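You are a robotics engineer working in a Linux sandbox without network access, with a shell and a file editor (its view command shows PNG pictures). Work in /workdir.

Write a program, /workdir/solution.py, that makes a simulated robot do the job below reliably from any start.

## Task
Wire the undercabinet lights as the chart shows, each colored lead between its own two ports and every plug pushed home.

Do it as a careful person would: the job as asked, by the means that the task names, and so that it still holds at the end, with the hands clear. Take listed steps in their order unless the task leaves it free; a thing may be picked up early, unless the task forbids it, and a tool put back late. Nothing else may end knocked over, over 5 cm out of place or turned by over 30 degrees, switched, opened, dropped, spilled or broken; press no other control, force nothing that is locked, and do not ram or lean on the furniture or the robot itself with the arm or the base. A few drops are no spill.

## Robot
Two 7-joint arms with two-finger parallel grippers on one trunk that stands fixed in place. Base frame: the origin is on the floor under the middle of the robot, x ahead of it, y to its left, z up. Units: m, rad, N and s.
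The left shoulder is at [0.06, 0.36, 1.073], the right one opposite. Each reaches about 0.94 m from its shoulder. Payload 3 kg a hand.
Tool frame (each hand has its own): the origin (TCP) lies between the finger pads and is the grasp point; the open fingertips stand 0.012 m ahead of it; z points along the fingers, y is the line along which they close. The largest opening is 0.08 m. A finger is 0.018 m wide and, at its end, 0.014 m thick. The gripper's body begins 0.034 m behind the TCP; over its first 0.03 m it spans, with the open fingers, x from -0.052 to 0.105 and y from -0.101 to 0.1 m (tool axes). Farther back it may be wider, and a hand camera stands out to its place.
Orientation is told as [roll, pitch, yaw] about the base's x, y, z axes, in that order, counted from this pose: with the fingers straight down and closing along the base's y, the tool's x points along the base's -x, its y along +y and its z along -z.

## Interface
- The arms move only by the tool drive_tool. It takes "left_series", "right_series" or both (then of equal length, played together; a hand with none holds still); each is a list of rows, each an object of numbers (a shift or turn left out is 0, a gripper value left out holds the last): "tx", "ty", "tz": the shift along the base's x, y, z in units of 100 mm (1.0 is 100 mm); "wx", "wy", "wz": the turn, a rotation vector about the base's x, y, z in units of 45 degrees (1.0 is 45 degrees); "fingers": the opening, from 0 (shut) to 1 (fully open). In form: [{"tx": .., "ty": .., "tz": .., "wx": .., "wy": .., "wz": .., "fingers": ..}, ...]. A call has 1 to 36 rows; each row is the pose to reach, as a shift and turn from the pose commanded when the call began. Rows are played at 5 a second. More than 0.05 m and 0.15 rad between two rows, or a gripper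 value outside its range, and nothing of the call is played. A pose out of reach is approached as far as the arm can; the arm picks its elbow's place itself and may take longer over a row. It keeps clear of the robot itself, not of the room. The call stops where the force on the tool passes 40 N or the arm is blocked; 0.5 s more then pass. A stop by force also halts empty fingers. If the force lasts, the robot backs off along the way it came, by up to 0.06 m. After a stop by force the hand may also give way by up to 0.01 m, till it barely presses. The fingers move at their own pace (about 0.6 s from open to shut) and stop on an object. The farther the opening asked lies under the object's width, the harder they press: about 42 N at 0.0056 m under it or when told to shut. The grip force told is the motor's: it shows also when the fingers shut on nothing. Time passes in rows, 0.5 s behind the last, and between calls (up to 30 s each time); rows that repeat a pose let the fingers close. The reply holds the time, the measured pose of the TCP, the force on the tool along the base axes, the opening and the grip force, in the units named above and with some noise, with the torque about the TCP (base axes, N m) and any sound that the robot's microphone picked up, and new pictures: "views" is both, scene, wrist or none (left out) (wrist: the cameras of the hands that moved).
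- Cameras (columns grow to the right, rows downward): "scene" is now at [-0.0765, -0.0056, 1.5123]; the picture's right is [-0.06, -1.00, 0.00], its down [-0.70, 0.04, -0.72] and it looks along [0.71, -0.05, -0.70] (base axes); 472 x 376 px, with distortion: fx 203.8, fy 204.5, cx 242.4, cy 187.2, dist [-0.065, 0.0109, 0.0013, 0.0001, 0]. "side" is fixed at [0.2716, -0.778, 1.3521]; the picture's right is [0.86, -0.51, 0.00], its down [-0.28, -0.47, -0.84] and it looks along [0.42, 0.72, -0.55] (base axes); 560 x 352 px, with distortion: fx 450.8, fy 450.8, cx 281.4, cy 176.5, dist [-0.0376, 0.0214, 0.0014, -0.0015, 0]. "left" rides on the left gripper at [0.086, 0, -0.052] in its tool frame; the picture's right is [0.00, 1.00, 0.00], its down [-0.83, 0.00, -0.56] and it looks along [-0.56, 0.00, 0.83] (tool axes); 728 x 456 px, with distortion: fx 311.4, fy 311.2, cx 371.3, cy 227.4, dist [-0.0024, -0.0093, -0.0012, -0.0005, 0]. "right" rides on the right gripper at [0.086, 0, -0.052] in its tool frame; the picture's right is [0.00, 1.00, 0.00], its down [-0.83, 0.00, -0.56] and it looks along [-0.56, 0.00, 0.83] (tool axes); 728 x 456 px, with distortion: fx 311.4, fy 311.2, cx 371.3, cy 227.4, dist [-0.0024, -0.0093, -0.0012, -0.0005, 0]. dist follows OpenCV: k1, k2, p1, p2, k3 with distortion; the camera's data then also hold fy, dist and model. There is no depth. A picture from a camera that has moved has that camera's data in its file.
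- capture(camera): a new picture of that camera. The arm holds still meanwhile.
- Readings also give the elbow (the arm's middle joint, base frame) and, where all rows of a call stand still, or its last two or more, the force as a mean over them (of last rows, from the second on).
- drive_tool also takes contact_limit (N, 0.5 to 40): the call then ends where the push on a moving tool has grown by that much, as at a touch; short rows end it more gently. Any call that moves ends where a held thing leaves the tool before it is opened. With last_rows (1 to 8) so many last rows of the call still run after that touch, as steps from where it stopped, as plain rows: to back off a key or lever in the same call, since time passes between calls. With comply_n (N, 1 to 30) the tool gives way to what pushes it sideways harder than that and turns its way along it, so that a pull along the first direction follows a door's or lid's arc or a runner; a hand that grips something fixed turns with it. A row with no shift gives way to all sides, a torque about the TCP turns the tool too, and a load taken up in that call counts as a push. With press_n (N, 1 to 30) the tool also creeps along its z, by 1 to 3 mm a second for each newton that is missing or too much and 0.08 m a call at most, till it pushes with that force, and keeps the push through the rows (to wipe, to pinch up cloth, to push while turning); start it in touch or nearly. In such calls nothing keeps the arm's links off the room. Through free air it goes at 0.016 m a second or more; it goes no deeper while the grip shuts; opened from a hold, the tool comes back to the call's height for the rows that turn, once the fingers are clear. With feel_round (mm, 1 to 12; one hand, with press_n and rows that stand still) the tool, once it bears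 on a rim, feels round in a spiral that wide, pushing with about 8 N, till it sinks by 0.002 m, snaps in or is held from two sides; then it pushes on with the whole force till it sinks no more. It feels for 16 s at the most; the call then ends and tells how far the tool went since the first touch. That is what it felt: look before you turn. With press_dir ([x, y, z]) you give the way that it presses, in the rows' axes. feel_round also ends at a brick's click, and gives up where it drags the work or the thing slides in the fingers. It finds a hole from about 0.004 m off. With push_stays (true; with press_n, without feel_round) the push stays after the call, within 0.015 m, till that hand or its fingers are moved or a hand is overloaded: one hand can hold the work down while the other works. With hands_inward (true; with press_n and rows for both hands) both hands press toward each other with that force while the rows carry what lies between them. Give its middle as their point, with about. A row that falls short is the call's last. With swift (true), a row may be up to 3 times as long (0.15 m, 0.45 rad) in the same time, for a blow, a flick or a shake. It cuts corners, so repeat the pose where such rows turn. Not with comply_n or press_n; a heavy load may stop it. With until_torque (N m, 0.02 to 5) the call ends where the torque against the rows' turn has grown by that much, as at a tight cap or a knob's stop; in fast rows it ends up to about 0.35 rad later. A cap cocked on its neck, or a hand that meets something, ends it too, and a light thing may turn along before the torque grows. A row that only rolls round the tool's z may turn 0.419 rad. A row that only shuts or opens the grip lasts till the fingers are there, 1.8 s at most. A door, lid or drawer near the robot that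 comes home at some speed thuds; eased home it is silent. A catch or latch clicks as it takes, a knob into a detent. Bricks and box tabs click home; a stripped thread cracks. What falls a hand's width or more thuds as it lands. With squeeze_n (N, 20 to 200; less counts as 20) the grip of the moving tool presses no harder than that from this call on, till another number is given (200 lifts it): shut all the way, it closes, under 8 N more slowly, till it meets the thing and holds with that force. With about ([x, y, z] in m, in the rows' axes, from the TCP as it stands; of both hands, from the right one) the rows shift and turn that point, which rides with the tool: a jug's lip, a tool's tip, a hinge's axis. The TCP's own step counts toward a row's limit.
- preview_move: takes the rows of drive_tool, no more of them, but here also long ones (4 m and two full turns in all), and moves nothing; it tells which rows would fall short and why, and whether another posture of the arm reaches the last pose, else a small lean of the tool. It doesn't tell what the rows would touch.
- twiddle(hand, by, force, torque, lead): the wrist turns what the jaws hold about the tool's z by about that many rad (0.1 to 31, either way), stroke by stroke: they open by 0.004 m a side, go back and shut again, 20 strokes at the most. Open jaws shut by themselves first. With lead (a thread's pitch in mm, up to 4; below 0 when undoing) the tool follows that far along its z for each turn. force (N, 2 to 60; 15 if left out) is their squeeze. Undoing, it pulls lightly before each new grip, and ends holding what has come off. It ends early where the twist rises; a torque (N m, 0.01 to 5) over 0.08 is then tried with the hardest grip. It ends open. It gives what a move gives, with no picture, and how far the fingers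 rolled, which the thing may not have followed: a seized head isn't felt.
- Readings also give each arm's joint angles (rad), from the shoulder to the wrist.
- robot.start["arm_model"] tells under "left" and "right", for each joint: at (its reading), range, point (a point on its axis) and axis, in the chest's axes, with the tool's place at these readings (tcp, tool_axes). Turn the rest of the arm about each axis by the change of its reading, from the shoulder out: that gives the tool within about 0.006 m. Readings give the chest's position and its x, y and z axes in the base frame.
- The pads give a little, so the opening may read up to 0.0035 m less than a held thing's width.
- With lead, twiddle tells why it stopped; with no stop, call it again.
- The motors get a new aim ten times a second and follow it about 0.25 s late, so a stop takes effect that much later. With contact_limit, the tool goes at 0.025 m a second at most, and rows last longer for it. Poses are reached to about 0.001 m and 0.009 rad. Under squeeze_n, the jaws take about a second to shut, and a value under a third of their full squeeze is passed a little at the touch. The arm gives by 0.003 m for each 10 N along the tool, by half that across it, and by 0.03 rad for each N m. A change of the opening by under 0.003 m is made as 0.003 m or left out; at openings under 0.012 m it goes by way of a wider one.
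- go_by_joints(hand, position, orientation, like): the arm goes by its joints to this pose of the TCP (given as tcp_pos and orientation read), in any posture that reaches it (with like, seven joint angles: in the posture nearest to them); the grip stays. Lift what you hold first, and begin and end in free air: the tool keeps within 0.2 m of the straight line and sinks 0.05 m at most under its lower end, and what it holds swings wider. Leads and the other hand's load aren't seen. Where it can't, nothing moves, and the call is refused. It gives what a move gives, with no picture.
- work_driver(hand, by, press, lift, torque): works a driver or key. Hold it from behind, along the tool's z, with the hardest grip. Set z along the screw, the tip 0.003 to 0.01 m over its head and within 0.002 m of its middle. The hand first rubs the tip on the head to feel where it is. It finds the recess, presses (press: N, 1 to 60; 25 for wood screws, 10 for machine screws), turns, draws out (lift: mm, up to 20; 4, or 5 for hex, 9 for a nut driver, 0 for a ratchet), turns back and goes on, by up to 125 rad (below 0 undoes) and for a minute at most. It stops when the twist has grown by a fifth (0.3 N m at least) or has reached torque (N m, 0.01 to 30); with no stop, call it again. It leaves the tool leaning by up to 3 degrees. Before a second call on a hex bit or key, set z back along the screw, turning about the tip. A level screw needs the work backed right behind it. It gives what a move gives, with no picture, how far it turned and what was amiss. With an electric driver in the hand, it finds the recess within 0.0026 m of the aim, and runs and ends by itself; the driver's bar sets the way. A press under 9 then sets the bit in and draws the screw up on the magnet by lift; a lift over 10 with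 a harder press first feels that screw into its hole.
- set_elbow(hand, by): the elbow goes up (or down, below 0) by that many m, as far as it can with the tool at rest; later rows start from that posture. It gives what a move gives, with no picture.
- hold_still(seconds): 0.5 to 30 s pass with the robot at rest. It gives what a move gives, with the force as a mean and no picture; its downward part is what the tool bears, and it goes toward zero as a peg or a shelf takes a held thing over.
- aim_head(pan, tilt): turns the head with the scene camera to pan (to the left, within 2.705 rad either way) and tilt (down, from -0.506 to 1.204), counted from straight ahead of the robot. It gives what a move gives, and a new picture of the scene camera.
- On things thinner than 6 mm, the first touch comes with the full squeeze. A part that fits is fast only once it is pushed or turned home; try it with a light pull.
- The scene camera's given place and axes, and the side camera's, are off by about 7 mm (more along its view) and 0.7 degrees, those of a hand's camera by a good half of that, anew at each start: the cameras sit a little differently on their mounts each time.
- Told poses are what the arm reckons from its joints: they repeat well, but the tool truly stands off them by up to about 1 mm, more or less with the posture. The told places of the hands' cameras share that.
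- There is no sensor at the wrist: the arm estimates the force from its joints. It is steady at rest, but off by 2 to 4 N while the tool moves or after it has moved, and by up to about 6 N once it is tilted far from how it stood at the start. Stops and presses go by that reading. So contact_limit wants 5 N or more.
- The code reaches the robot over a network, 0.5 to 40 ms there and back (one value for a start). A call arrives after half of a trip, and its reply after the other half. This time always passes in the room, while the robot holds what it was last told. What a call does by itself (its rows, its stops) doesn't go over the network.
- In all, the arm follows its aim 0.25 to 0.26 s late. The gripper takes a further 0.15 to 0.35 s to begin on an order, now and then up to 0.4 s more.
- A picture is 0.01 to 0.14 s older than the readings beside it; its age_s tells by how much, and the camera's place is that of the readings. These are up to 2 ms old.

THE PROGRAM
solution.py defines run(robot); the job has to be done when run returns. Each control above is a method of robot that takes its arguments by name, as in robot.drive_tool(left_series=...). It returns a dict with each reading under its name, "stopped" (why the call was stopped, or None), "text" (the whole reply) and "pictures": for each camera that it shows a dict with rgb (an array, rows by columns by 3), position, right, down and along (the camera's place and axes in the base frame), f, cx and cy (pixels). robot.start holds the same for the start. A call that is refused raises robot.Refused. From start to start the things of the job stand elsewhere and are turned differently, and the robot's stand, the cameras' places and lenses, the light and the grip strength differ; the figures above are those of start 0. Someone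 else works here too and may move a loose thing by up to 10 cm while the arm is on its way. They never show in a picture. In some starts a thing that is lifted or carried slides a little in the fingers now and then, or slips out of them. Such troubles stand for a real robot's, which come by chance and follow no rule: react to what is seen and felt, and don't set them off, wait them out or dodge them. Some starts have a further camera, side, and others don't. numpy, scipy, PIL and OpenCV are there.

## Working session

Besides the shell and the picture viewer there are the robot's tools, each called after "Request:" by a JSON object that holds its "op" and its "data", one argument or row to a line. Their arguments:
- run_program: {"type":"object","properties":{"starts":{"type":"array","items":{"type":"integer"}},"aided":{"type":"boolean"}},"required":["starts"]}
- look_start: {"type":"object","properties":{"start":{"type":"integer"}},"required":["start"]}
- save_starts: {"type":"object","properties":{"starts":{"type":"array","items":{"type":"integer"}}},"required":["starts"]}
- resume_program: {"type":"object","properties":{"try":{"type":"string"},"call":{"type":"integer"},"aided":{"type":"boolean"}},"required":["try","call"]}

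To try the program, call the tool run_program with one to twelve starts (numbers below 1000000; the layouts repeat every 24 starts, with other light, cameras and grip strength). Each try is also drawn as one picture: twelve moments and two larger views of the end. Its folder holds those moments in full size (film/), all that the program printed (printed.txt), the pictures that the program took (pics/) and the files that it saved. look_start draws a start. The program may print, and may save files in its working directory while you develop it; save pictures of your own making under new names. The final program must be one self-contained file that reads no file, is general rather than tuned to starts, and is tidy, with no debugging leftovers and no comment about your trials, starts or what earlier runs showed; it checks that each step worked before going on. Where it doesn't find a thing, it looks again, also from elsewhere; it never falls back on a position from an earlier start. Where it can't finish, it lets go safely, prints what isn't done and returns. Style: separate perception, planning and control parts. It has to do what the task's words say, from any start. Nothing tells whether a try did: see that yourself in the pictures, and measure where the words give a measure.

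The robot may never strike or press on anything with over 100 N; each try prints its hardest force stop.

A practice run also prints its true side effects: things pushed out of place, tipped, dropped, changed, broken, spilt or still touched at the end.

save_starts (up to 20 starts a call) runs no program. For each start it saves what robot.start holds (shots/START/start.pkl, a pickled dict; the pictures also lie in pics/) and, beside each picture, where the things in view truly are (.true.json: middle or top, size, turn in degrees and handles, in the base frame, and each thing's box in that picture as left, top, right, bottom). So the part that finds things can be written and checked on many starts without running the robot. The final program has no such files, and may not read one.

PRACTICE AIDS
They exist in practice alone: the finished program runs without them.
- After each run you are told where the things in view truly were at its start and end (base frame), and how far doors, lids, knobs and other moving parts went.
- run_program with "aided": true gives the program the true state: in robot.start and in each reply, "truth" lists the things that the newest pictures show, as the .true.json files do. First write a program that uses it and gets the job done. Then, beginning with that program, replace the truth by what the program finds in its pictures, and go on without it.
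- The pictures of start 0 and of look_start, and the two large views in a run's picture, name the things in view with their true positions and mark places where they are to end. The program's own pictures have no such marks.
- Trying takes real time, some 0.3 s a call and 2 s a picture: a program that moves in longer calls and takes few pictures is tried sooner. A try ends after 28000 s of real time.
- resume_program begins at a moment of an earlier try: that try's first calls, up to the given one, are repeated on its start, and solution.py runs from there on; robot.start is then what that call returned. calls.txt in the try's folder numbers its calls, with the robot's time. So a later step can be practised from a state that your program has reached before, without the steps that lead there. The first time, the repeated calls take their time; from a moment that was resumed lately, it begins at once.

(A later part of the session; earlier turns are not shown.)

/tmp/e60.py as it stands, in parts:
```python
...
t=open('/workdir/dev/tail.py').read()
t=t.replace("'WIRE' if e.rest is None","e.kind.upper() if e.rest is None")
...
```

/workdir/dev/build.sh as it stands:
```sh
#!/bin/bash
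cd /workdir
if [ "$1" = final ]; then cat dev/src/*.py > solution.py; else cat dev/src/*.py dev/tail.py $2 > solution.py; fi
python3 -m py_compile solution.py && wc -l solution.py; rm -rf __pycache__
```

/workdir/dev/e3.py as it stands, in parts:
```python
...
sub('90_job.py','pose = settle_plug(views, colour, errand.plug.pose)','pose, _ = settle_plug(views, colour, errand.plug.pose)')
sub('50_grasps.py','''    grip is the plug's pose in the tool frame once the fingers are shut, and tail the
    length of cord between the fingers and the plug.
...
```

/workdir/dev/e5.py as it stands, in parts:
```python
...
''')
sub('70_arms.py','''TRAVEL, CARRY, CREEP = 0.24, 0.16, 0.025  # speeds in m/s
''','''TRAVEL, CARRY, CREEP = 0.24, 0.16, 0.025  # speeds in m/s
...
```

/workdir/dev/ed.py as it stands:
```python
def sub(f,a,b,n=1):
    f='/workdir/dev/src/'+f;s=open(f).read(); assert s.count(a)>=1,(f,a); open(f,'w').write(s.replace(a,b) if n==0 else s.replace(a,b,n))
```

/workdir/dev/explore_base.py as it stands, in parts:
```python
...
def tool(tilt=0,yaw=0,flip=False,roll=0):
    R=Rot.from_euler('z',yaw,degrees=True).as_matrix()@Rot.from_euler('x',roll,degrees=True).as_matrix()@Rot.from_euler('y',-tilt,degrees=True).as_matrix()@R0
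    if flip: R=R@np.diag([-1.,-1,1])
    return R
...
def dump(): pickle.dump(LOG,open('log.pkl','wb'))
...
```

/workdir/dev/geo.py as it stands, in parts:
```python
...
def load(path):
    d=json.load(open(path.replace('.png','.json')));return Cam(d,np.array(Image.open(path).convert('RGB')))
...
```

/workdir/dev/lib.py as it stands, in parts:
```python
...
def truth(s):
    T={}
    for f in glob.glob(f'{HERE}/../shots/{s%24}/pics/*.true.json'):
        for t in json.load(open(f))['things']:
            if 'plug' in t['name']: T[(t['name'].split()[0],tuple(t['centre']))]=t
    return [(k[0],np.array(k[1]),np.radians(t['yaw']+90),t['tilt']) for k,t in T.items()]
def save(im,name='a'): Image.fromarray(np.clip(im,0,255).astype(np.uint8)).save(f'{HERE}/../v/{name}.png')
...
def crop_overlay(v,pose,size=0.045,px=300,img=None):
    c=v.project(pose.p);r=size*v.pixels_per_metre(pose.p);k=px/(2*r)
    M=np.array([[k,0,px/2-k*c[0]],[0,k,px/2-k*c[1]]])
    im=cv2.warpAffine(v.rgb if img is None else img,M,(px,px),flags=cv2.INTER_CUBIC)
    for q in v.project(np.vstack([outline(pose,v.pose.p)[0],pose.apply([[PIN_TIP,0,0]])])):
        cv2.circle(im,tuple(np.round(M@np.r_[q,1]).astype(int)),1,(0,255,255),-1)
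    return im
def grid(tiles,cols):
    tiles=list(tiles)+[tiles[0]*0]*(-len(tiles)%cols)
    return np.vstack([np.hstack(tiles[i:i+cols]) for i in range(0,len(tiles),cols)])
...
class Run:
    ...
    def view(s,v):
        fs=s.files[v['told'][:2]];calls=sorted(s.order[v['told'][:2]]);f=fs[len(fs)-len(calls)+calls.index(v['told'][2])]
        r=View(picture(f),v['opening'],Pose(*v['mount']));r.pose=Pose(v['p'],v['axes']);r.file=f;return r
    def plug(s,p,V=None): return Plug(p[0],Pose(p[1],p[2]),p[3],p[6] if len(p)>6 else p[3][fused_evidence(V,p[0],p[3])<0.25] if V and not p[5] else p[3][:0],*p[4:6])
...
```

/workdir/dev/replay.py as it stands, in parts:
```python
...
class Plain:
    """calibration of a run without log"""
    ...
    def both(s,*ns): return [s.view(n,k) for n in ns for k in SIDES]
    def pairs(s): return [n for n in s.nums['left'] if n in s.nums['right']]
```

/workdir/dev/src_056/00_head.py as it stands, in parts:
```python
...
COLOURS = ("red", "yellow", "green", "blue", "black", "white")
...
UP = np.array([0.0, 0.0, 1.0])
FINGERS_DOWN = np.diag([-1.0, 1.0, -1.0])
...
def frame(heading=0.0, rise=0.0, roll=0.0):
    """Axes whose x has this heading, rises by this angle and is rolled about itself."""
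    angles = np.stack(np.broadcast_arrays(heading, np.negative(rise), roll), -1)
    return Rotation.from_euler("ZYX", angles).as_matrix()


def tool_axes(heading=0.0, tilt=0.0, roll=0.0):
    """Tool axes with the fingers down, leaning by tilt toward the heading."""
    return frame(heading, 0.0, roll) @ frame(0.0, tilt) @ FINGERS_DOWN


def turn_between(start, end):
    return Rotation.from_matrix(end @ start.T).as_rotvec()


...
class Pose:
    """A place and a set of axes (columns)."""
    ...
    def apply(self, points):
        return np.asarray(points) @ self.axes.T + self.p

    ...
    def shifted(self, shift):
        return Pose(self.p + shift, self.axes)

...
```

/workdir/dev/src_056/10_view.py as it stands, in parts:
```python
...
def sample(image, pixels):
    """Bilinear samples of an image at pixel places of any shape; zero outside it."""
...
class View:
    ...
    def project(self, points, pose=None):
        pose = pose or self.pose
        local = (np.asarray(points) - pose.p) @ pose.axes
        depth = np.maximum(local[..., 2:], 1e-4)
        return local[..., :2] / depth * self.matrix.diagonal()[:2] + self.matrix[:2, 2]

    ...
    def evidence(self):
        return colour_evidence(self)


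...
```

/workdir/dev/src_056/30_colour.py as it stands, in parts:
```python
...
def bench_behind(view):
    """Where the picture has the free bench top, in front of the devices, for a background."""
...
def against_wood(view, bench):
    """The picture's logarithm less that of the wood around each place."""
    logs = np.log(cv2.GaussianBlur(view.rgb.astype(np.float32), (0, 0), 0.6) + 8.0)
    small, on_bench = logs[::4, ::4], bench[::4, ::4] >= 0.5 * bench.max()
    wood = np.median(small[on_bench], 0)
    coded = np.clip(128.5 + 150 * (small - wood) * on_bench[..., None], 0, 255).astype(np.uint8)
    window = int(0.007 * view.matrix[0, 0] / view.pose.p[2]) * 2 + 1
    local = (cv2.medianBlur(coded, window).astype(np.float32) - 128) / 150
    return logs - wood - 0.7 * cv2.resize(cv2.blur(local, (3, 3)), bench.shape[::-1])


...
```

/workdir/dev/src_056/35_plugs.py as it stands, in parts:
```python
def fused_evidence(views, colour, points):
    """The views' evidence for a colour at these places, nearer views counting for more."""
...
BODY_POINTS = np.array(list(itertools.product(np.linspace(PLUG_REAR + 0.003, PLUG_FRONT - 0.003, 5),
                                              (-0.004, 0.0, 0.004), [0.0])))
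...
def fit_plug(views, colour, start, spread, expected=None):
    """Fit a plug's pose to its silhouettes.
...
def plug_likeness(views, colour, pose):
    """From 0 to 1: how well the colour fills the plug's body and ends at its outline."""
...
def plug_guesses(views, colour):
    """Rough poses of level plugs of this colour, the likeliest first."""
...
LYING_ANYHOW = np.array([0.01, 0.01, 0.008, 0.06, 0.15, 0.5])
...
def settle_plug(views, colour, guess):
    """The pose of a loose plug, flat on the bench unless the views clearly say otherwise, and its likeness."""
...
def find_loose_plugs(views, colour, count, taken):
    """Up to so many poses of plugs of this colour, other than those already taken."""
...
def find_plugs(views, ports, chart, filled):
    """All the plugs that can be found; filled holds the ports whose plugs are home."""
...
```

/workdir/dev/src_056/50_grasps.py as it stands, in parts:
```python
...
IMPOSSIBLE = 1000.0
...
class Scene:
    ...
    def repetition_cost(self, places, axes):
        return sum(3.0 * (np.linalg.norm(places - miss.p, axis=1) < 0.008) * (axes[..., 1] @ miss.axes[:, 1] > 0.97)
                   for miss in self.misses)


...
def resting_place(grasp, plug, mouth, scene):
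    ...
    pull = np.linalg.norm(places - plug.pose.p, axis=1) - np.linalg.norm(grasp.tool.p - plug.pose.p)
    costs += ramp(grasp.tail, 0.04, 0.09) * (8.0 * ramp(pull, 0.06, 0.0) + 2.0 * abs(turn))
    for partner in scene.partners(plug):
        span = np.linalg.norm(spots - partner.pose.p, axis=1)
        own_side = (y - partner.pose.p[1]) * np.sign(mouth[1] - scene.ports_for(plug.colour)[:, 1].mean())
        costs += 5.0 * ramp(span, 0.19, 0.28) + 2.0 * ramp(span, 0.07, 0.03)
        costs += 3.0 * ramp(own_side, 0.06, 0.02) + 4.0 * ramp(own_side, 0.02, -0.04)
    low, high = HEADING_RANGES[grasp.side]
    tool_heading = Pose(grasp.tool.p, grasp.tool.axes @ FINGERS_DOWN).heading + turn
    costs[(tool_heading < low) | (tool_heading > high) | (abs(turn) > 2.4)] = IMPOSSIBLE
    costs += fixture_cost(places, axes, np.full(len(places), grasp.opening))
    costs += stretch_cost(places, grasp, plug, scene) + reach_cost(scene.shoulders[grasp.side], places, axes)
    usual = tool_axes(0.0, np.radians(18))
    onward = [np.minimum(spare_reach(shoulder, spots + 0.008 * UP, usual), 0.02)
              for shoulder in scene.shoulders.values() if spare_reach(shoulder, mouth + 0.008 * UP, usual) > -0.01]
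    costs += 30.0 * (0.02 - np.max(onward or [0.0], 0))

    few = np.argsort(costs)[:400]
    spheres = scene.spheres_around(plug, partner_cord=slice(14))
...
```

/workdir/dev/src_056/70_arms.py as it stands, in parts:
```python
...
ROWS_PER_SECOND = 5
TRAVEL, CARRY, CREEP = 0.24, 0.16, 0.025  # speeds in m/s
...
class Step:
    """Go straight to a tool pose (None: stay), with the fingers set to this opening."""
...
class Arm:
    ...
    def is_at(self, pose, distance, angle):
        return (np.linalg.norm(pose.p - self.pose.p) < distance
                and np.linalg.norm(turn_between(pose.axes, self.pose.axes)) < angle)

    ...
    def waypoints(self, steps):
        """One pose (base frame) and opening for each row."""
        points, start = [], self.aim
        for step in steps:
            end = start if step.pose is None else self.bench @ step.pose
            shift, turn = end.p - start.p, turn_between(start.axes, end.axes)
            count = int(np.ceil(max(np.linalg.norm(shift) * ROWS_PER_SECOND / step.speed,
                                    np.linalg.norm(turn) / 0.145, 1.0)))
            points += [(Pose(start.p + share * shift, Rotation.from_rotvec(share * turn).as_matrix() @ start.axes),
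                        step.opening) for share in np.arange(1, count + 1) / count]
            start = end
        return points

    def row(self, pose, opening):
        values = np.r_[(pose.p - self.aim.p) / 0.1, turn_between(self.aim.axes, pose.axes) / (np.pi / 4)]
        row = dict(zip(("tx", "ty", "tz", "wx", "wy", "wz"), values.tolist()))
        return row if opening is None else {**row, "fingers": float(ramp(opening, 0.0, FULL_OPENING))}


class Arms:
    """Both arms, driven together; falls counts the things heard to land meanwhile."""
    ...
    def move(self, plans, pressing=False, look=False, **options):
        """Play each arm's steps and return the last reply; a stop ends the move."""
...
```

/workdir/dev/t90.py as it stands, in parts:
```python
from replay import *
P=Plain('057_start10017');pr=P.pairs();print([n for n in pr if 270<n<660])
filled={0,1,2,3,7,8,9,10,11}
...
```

View /workdir/v/a.png

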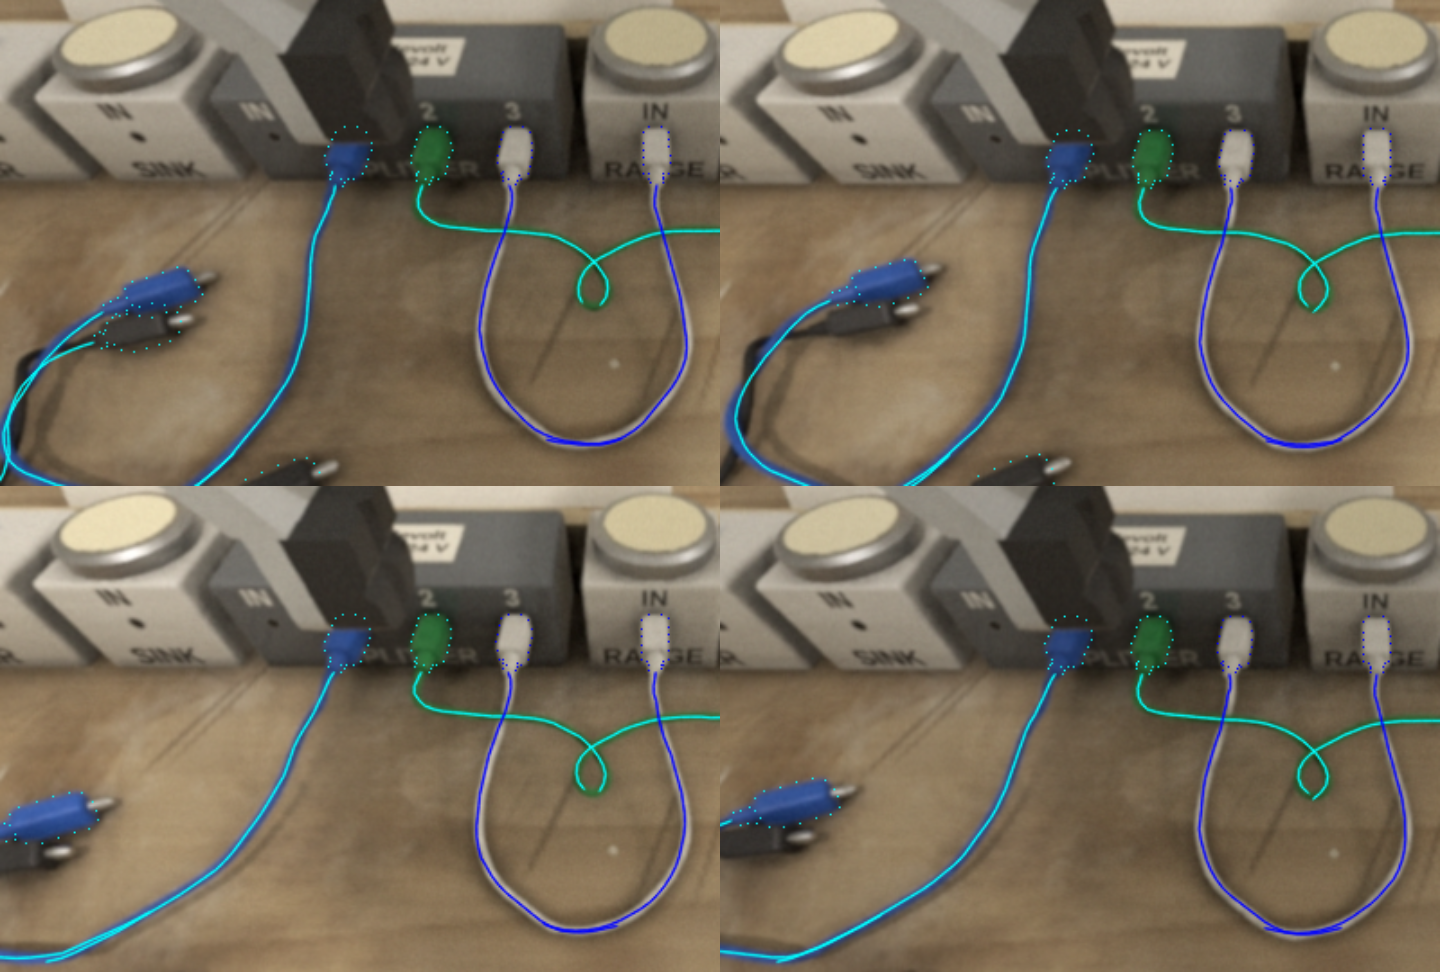

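```bash
cd /workdir/dev; cat > t91.py <<'EOF'
from replay import *
P=Plain('057_start10017');pr=P.pairs()
T=[]
for n,ref in ((484,(-0.098,0.0)),(553,(-0.125,0.035)),(584,(-0.118,0.03))):
    k=[m for m in pr if m>=n][:2];V=P.both(*k)
    G=plug_guesses(V,'black');print(k,len(G))
    for g in G[:12]:
        p,l=settle_plug(V,'black',g)
        if np.hypot(*(g.p[:2]-ref))<0.04 or l>0.2: print('  ',(g.p*1000).round(),round(np.degrees(g.heading)),'->',(p.p*1000).round(),round(np.degrees(p.heading)),round(np.degrees(p.rise)),round(float(l),2),round(float(fused_evidence(V,'black',p.apply(BODY_POINTS)).mean()),2))
    if n!=584:
      pose=Pose(np.r_[ref,0.007],frame(-1.3))
      T+=[crop_overlay(v,pose,px=260)[::-1,::-1] for v in V]+[crop_overlay(v,pose,px=260,img=np.repeat((127+127*v.evidence['black'])[...,None],3,2).astype(np.uint8))[::-1,::-1] for v in V]
save(grid(T,4))
EOF
python t91.py
```

```text
[484, 485] 7
   [-181.  -94.    7.] -60 -> [-183.  -95.    7.] -64 0 0.56 0.66
   [-187.  -82.    7.] -60 -> [-183.  -95.    7.] -64 0 0.56 0.66
   [-101.    4.    7.] -75 -> [-100.    3.    9.] -74 6 0.23 0.44
   [-175. -106.    7.] -75 -> [-180.  -99.   15.] -69 -39 0.3 0.51
   [-109.   18.   16.] 90 -> [-102.   23.   14.] 76 -1 0.0 -0.23
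[553, 554] 5
   [-197.  -38.    7.] -60 -> [-199.  -39.    7.] -60 0 0.52 0.65
   [-203.  -24.    7.] 120 -> [-200.  -31.    7.] 126 0 0.35 0.64
[584, 585] 9
   [-195.  -42.    7.] -60 -> [-197.  -42.    7.] -62 0 0.55 0.68
   [-201.  -30.    7.] -60 -> [-197.  -42.    7.] -62 0 0.55 0.68
   [-121.   46.    7.] -75 -> [-122.   43.   12.] -81 -2 0.1 0.22
```

View /workdir/v/a.png

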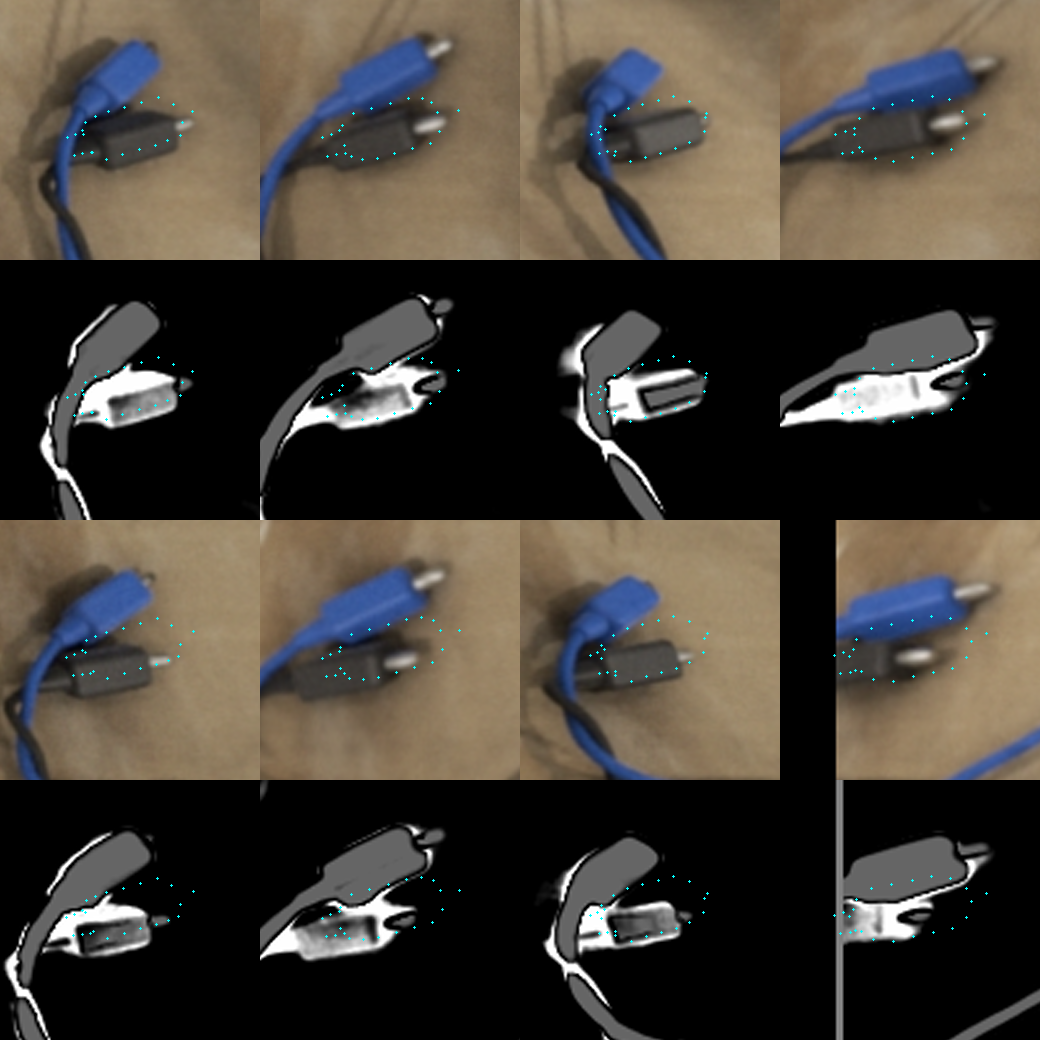

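```bash
cd /workdir/dev; cat > t92.py <<'EOF'
from replay import *
import lib
def aw(mode):
    def against_wood(view, bench):
        logs = np.log(cv2.GaussianBlur(view.rgb.astype(np.float32), (0, 0), 0.6) + 8.0)
        small, on_bench = logs[::4, ::4], bench[::4, ::4] >= 0.5 * bench.max()
        wood = np.median(small[on_bench], 0)
        d=small-wood
        ok=on_bench
        if mode>=1: ok=on_bench&(np.ptp(d,axis=-1)<0.25)
        coded = np.clip(128.5 + 150 * d * ok[..., None], 0, 255).astype(np.uint8)
        window = int(0.007*(1.5 if mode==2 else 1) * view.matrix[0, 0] / view.pose.p[2]) * 2 + 1
        local = (cv2.medianBlur(coded, window).astype(np.float32) - 128) / 150
        return logs - wood - 0.7 * cv2.resize(cv2.blur(local, (3, 3)), bench.shape[::-1])
    return against_wood
if __name__=='__main__':
  P=Plain('057_start10017');pr=P.pairs()
  for n,ref in ((484,(-0.100,0.003)),(553,(-0.133,0.047))):
    k=[m for m in pr if m>=n][:2]
    for mode in (0,1,2):
        lib.against_wood=aw(mode);V=P.both(*k);pose=Pose(np.r_[ref,0.008],frame(-1.3))
        o=[]
        for v in V:
            a=np.median(sample(lib.against_wood(v,bench_behind(v)),v.project(pose.apply(BODY_POINTS))),0);o.append((round(float(a.mean()),2),round(float(a[2]-a[0]),2)))
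        print(n,mode,o,[(np.round(p.p*1000).tolist(),round(float(plug_likeness(V,'black',p)),2)) for p in find_loose_plugs(V,'black',2,[])])
EOF
python t92.py
```

```text
484 0 [(-0.56, 0.24), (-0.46, 0.11), (-0.51, 0.17), (-0.54, 0.21)] [([-183.0, -95.0, 7.0], 0.56)]
484 1 [(-0.59, 0.35), (-0.61, 0.29), (-0.56, 0.34), (-0.62, 0.28)] [([-183.0, -95.0, 7.0], 0.71), ([-101.0, 5.0, 7.0], 0.42)]
484 2 [(-0.59, 0.34), (-0.61, 0.29), (-0.59, 0.3), (-0.61, 0.28)] [([-183.0, -95.0, 7.0], 0.7), ([-101.0, 5.0, 7.0], 0.41)]
553 0 [(-0.35, 0.24), (-0.45, 0.14), (-0.28, 0.18), (-0.54, 0.08)] [([-199.0, -39.0, 7.0], 0.52)]
553 1 [(-0.35, 0.32), (-0.61, 0.28), (-0.34, 0.33), (-0.68, 0.29)] [([-199.0, -39.0, 7.0], 0.59), ([-132.0, 47.0, 7.0], 0.25)]
553 2 [(-0.36, 0.32), (-0.62, 0.3), (-0.34, 0.32), (-0.68, 0.29)] [([-199.0, -38.0, 7.0], 0.6), ([-132.0, 47.0, 7.0], 0.26)]
```

```bash
cd /workdir/dev; nproc; ls ../runs/*/log.pkl | cut -d/ -f3 | cut -d_ -f1 | uniq -c | tail -12 | tr '\n' ' '; cat > t93.py <<'EOF'
from t92 import *
from multiprocessing import Pool
cv2.setNumThreads(1)
def job(name):
    R=Run(name);out=[]
    for si,(i,e) in enumerate(R.of('survey')):
        if len(e['filled'])==12 or (si%2 and si<10): continue
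        res=[]
        for mode in (0,1):
            lib.against_wood=aw(mode)
            try: V=[R.view(v) for v in e['views']]
            except Exception: res=None;break
            pl=find_plugs(V,R.ports,R.chart,e['filled'])
            res.append([(p.colour,p.pose.p,p.pose.heading,p.hidden,0 if p.hidden else plug_likeness(V,p.colour,p.pose),len(p.cord),len(p.gaps)) for p in pl if p.port is None])
        if res: out.append((name,si,12-len(e['filled']),res))
    return out
if __name__=='__main__':
    names=[f.split('/')[2] for r in sys.argv[1:] for f in sorted(glob.glob(f'../runs/{r}*/log.pkl'))]
    with Pool(4) as p: O=[x for o in p.map(job,names,1) for x in o]
    pickle.dump(O,open('/tmp/t93.pkl','wb'));print(len(O))
EOF
OMP_NUM_THREADS=1 timeout 570 python t93.py 056 037
```

```text
2
      8 012      12 013       1 014      12 015      12 016      12 018       4 021      12 023       1 024      10 029       4 037      12 056 181
```

```bash
cd /workdir/dev; cat > t94.py <<'EOF'
import pickle,numpy as np
from collections import defaultdict
O=pickle.load(open('/tmp/t93.pkl','rb'));L=defaultdict(list);D=defaultdict(list);miss=[0,0]
for name,si,n,(a,b) in O:
    A=[x for x in a if not x[3]];B=[x for x in b if not x[3]]
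    miss[0]+=n-len(A);miss[1]+=n-len(B)
    if len(A)!=len(B): print('count',name,si,n,len(A),len(B),[(x[0],(x[1]*1000).round().tolist(),round(float(x[4]),2)) for x in (A if len(A)>len(B) else B) if x[4]<0.45])
    for x in A:
        c=[y for y in B if y[0]==x[0]]
        if not c: continue
        y=min(c,key=lambda y:np.linalg.norm(y[1]-x[1]));d=np.linalg.norm(y[1]-x[1]);dh=abs((x[2]-y[2]+np.pi)%(2*np.pi)-np.pi)
        L[x[0]].append((x[4],y[4],x[5],y[5],x[6],y[6]));D[x[0]].append(d)
        if d>0.003 or dh>0.2: print('diff',name,si,x[0],(x[1]*1000).round(),(y[1]*1000).round(),round(dh,2),round(float(x[4]),2),round(float(y[4]),2))
print('missing',miss)
for c in L:
    l=np.array(L[c]);print(c,len(l),'mean',l.mean(0).round(2),'p5',np.percentile(l[:,:2],5,axis=0).round(2),'min',l[:,:2].min(0).round(2),'shift mm',np.round(1000*np.percentile(D[c],[50,95]),2))
EOF
python t94.py
```

```text
diff 056_start9000 0 yellow [-174.  336.   10.] [-173.  338.    7.] 0.09 0.89 0.88
diff 056_start9000 4 white [ -30. -192.   12.] [ -19. -191.    7.] 3.1 0.35 0.34
diff 056_start9000 10 white [ -26. -193.    5.] [ -19. -191.    7.] 3.0 0.34 0.34
diff 056_start9005 0 yellow [-153.  360.    7.] [-154.  357.   11.] 0.15 0.86 0.87
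diff 056_start9005 6 green [ -21. -299.    7.] [ -26. -298.    7.] 0.01 0.6 0.64
diff 056_start9010 13 yellow [-69. 332.   7.] [-68. 334.  14.] 0.03 0.42 0.5
diff 056_start9013 0 red [-79. 227.   7.] [-82. 227.  13.] 0.01 0.75 0.88
diff 056_start9013 0 white [ -42. -178.    7.] [ -44. -178.   13.] 0.01 0.63 0.67
diff 056_start9013 11 red [-79. 227.   7.] [-83. 227.  13.] 0.01 0.7 0.87
diff 056_start9013 13 red [-100.  189.    6.] [-102.  189.   10.] 0.01 0.63 0.75
diff 056_start9013 16 red [-131.  307.   11.] [-130.  308.    7.] 0.02 0.83 0.84
diff 056_start9024 0 yellow [-200.  302.    7.] [-201.  301.   10.] 0.02 0.89 0.89
diff 056_start9024 0 yellow [-173.  351.    7.] [-174.  349.   11.] 0.08 0.87 0.88
diff 037_start7008 2 yellow [-173.  346.    7.] [-175.  343.   14.] 0.01 0.67 0.76
diff 037_start7008 2 white [ -24. -187.    5.] [ -18. -187.    7.] 0.18 0.33 0.29
diff 037_start7008 10 white [ -19. -187.    7.] [ -20. -187.   10.] 0.02 0.3 0.35
diff 037_start7008 11 white [ -21. -187.   11.] [ -19. -187.    7.] 0.06 0.36 0.32
diff 037_start7008 12 white [ -19. -187.    7.] [ -28. -189.   12.] 3.03 0.33 0.38
diff 037_start7008 14 white [ -19. -187.    7.] [ -24. -187.   16.] 0.11 0.38 0.45
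count 037_start7008 15 5 4 5 [('yellow', [-165.0, 64.0, 7.0], 0.3), ('white', [-19.0, -187.0, 7.0], 0.29)]
count 037_start7008 16 5 4 5 [('yellow', [-165.0, 64.0, 7.0], 0.28), ('white', [-22.0, -190.0, 7.0], 0.33)]
count 037_start7008 17 5 4 5 [('yellow', [-165.0, 64.0, 7.0], 0.3)]
count 037_start7008 18 4 3 4 [('yellow', [-165.0, 64.0, 7.0], 0.29)]
count 037_start7008 19 3 2 3 [('yellow', [-165.0, 64.0, 7.0], 0.28)]
count 037_start7008 20 3 2 3 [('yellow', [-165.0, 64.0, 7.0], 0.27)]
diff 037_start8026 15 yellow [-94. 271.  18.] [-90. 272.  17.] 0.13 0.58 0.75
diff 037_start8026 16 yellow [-96. 265.   7.] [-98. 261.  16.] 0.39 0.67 0.85
missing [7, 1]
red 152 mean [ 0.82  0.84 35.7  35.72  4.92  5.08] p5 [0.62 0.7 ] min [0.32 0.45] shift mm [0.09 0.78]
yellow 226 mean [ 0.82  0.83 35.72 35.65  2.72  2.62] p5 [0.6 0.6] min [0.31 0.39] shift mm [0.12 2.04]
green 100 mean [ 0.84  0.83 35.69 35.68  4.08  4.07] p5 [0.69 0.68] min [0.6  0.58] shift mm [0.09 0.72]
blue 175 mean [ 0.83  0.8  35.48 35.47  5.5   5.42] p5 [0.73 0.72] min [0.62 0.57] shift mm [0.1  0.33]
black 149 mean [ 0.72  0.74 36.   36.    0.85  0.87] p5 [0.42 0.55] min [0.36 0.41] shift mm [0.1  0.73]
white 128 mean [ 0.68  0.69 35.69 35.45  3.43  3.55] p5 [0.29 0.29] min [0.25 0.27] shift mm [0.06 4.07]
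```

```bash
cd /workdir/dev; cat > t95.py <<'EOF'
from t92 import *
from multiprocessing import Pool
cv2.setNumThreads(1)
def job(name):
    R=Run(name);out=[];TR=truth(int(name.split('start')[1]));S=None
    for i,e in enumerate(R.L):
        if e['kind']=='survey': S=e
        if e['kind']!='hover' or S['errand']['plug'][4] is not None or S['errand']['plug'][5]: continue
        pl=R.plug(S['errand']['plug']);res=[]
        w=R.bench['left'].apply(pl.pose.p);d=min([np.linalg.norm(t[1][:2]-w[:2]) for t in TR if t[0]==pl.colour] or [1])
        for mode in (0,1):
            lib.against_wood=aw(mode)
            V=[R.view(v) for v in S['views']]+[R.view(e['view'])]
            p,l=settle_plug(V,pl.colour,pl.pose);q=fit_plug(V,pl.colour,pl.pose,LYING_ANYHOW,Pose(pl.pose.p,frame(pl.pose.heading)))
            res.append((*p.p,p.heading,p.rise,l,q.p[2],q.rise))
        out.append((name,i,pl.colour,d,res))
    return out
if __name__=='__main__':
    names=[f.split('/')[2] for r in sys.argv[1:] for f in sorted(glob.glob(f'../runs/{r}*/log.pkl'))]
    with Pool(2) as p: O=[x for o in p.map(job,names,1) for x in o]
    pickle.dump(O,open('/tmp/t95.pkl','wb'))
    for c in COLOURS:
        A=np.array([o[4] for o in O if o[2]==c])
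        flat=A[(A[:,:,2]<0.0071).any(1)]
        print(c,len(A),'raised',(A[:,:,2]>0.0072).sum(0),'free z',(1000*flat[:,:,6].mean(0)).round(2),(1000*flat[:,:,6].std(0)).round(2),'rise sd',flat[:,:,7].std(0).round(3),'lik',A[:,:,5].mean(0).round(2),'xy shift p95',round(1000*np.percentile(np.linalg.norm(A[:,0,:2]-A[:,1,:2],axis=1),95),2))
    for o in O:
        a,b=np.array(o[4])
        if np.linalg.norm(a[:3]-b[:3])>0.002: print(o[0],o[1],o[2],round(o[3],3),(a[:3]*1000).round(1),(b[:3]*1000).round(1),a[4:6].round(2),b[4:6].round(2))
EOF
OMP_NUM_THREADS=1 timeout 570 python t95.py 056 037
```

```text
red 42 raised [5 5] free z [6.22 6.24] [0.68 0.69] rise sd [0.032 0.027] lik [0.85 0.86] xy shift p95 0.31
yellow 60 raised [15 15] free z [6.06 6.22] [0.77 0.77] rise sd [0.041 0.038] lik [0.79 0.81] xy shift p95 0.6
green 37 raised [2 2] free z [5.92 6.03] [0.61 0.62] rise sd [0.023 0.024] lik [0.85 0.84] xy shift p95 0.22
blue 45 raised [9 9] free z [6.18 6.29] [0.57 0.53] rise sd [0.022 0.022] lik [0.83 0.81] xy shift p95 0.26
black 35 raised [1 1] free z [5.43 5.5 ] [0.48 0.47] rise sd [0.021 0.021] lik [0.76 0.75] xy shift p95 0.63
white 41 raised [0 0] free z [6.7  6.72] [0.84 0.86] rise sd [0.035 0.035] lik [0.83 0.83] xy shift p95 0.18
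056_start9020 23 yellow 0.002 [-27.  270.5   5.1] [-27.5 270.2   7. ] [0.1 0.8] [0.  0.8]
037_start8026 91 yellow 0.055 [-96.3 261.3  14.9] [-98.2 260.   17.7] [-0.87  0.67] [-0.86  0.74]
```

```bash
cd /workdir/dev; grep -n "against_wood\|FINGERS_DOWN).heading\|FINGERS_DOWN)\.h" src/*.py; cat > e9.py <<'EOF'
from ed import sub
sub('30_colour.py','''    coded = np.clip(128.5 + 150 * (small - wood) * on_bench[..., None], 0, 255).astype(np.uint8)
''','''    wooden = on_bench & (np.ptp(small - wood, axis=-1) < 0.25)
    coded = np.clip(128.5 + 150 * (small - wood) * wooden[..., None], 0, 255).astype(np.uint8)
''')
sub('00_head.py','''def turn_between(''','''def tool_heading(axes):
    return np.arctan2(-axes[1, 0], -axes[0, 0])


def turn_between(''')
sub('50_grasps.py','''    tool_heading = Pose(grasp.tool.p, grasp.tool.axes @ FINGERS_DOWN).heading + turn
    costs[(tool_heading < low) | (tool_heading > high) | (abs(turn) > 2.4)] = IMPOSSIBLE
''','''    hand_heading = tool_heading(grasp.tool.axes) + turn
    costs[(hand_heading < low) | (hand_heading > high) | (abs(turn) > 2.4)] = IMPOSSIBLE
''')
sub('50_grasps.py','''        return sum(3.0 * (np.linalg.norm(places - miss.p, axis=1) < 0.008) * (axes[..., 1] @ miss.axes[:, 1] > 0.97)
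                   for miss in self.misses)
''','''        """Each miss makes the same grasp much dearer, and all those near it a little."""
        distances = (np.linalg.norm(places - miss.p, axis=1) for miss in self.misses)
        return sum(3.0 * (distance < 0.008) * (axes[..., 1] @ miss.axes[:, 1] > 0.97) + 0.7 * (distance < 0.02)
                   for miss, distance in zip(self.misses, distances))
''')
sub('70_arms.py','''        """One pose (base frame) and opening for each row."""
''','''        """One pose (base frame) and opening for each row.

        The hand never swings through the backward heading, which would wind up the wrist.
        """
''')
sub('70_arms.py','''            shift, turn = end.p - start.p, turn_between(start.axes, end.axes)
            count = int(np.ceil(max(np.linalg.norm(shift) * ROWS_PER_SECOND / step.speed,
                                    np.linalg.norm(turn) / 0.145, 1.0)))
            points += [(Pose(start.p + share * shift, Rotation.from_rotvec(share * turn).as_matrix() @ start.axes),
                        step.opening) for share in np.arange(1, count + 1) / count]
''','''            shift, swing = end.p - start.p, tool_heading(end.axes) - tool_heading(start.axes)
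            lean = turn_between(start.axes, frame(-swing) @ end.axes)
            count = int(np.ceil(max(np.linalg.norm(shift) * ROWS_PER_SECOND / step.speed,
                                    np.linalg.norm(swing * UP + lean) / 0.145, 1.0)))
            for share in np.arange(1, count + 1) / count:
                axes = frame(share * swing) @ Rotation.from_rotvec(share * lean).as_matrix() @ start.axes
                points.append((Pose(start.p + share * shift, axes), step.opening))
''')
EOF
python e9.py; cat > x4.py <<'EOF'

def run(robot):
    arms=Arms(robot)
    for a in arms: a.bench=Pose(np.array([0.80,0.0,0.74]),np.eye(3))
    arm=arms.by_side['right'];p=arm.pose.p+0.04*UP
    arms.move({arm:[Step(arm.pose.shifted(0.04*UP))]})
    for h in (-80,148,-70,0):
        goal=Pose(p,tool_axes(np.radians(h),0.25))
        try: r=arms.move({arm:[Step(goal,CARRY),Step()]})
        except robot.Refused as e: print('refused',e);break
        print(h,arm.is_at(goal,0.003,0.03),round(np.degrees(tool_heading(arm.pose.axes))),r['time_s'],r['right_joint angles'],r['stopped'],[l[:150] for l in r['text'].split('\n') if 'reach' in l])
EOF
./build.sh dev dev/x4.py
```

```text
src/30_colour.py:15:def against_wood(view, bench):
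src/30_colour.py:29:    red, green, blue = np.moveaxis(against_wood(view, bench), 2, 0)
src/50_grasps.py:341:    tool_heading = Pose(grasp.tool.p, grasp.tool.axes @ FINGERS_DOWN).heading + turn
2102 solution.py
```

Request:
{"op": "resume_program", "data": {
  "try": "057_start10011",
  "call": 241
}}

```text
start 10011: the program ran to its end; ended at 553 s after 5 calls; force stops 0; side effects: none; picture: runs/059_start10011/film.png
truly, at the start (base frame, m): yellow lead middle [0.637, 0.163, 0.743]; yellow plug middle [0.716, 0.222, 0.747], turned -69.0 degrees; yellow plug middle [0.736, 0.17, 0.747], turned -69.0 degrees; red lead middle [0.651, 0.084, 0.744]; red plug middle [0.747, 0.055, 0.747], turned -123.0 degrees; red plug middle [0.715, 0.009, 0.747], turned -123.0 degrees; blue lead middle [0.584, -0.116, 0.743]; blue plug middle [0.673, -0.062, 0.747], turned -70.0 degrees; blue plug middle [0.682, -0.13, 0.747], turned -82.0 degrees; black lead middle [0.659, -0.186, 0.743]; black plug middle [0.753, -0.155, 0.747], turned -90.0 degrees; black plug middle [0.755, -0.211, 0.747], turned -88.0 degrees; white lead middle [0.662, -0.311, 0.743]; white plug middle [0.747, -0.26, 0.747], turned -75.0 degrees; white plug middle [0.761, -0.314, 0.747], turned -75.0 degrees; green lead middle [0.663, -0.5, 0.743]
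truly, at the end (base frame, m): yellow lead middle [0.642, 0.103, 0.757]; yellow plug middle [0.786, 0.105, 0.775], turned -90.0 degrees; yellow plug middle [0.522, 0.055, 0.723], turned 121.0 degrees; red lead middle [0.693, 0.099, 0.757]; red plug middle [0.786, 0.174, 0.775], turned -89.0 degrees; red plug middle [0.786, 0.04, 0.775], turned -90.0 degrees; blue lead middle [0.693, -0.178, 0.759]; blue plug middle [0.786, -0.128, 0.775], turned -90.0 degrees; blue plug middle [0.786, -0.249, 0.775], turned -90.0 degrees; black lead middle [0.706, -0.154, 0.763]; black plug middle [0.786, -0.05, 0.775], turned -90.0 degrees; black plug middle [0.786, -0.204, 0.775], turned -90.0 degrees; white lead middle [0.692, -0.376, 0.757]; white plug middle [0.786, -0.339, 0.775], turned -90.0 degrees; white plug middle [0.786, -0.414, 0.775], turned -90.0 degrees; green lead middle [0.703, -0.398, 0.762]
-80 True -80 537.6 [1.257, 0.998, -0.768, 1.354, 0.45, 1.141, 1.897] None []
148 True 148 544.0 [0.382, 0.833, 0.318, 1.408, 0.002, 1.031, -1.97] None []
-70 True -70 550.1 [1.264, 0.967, -0.745, 1.407, 0.414, 1.066, 1.742] None []
0 True 0 552.6 [1.133, 0.747, -0.49, 1.712, 0.271, 0.576, 0.571] None []
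```

```bash
cd /workdir/dev; cp -r src src_060; ./build.sh final; cp ../solution.py solution_060.py; awk 'length>120' ../solution.py | wc -l; tail -15 ../solution.py
```

```text
2019 solution.py
0
        return f"{outcome} On the way: {listed}." if mishaps else outcome


def run(robot):
    arms = Arms(robot)
    try:
        wiring = Wiring(arms, *Setup(arms).ports_and_chart())
    except (Trouble, robot.Refused) as trouble:
        print(f"Nothing is wired: {trouble}.")
        return
    try:
        wiring.wire()
    except robot.Refused as refusal:
        print(f"A move was refused: {refusal}")
    print(wiring.report())
```

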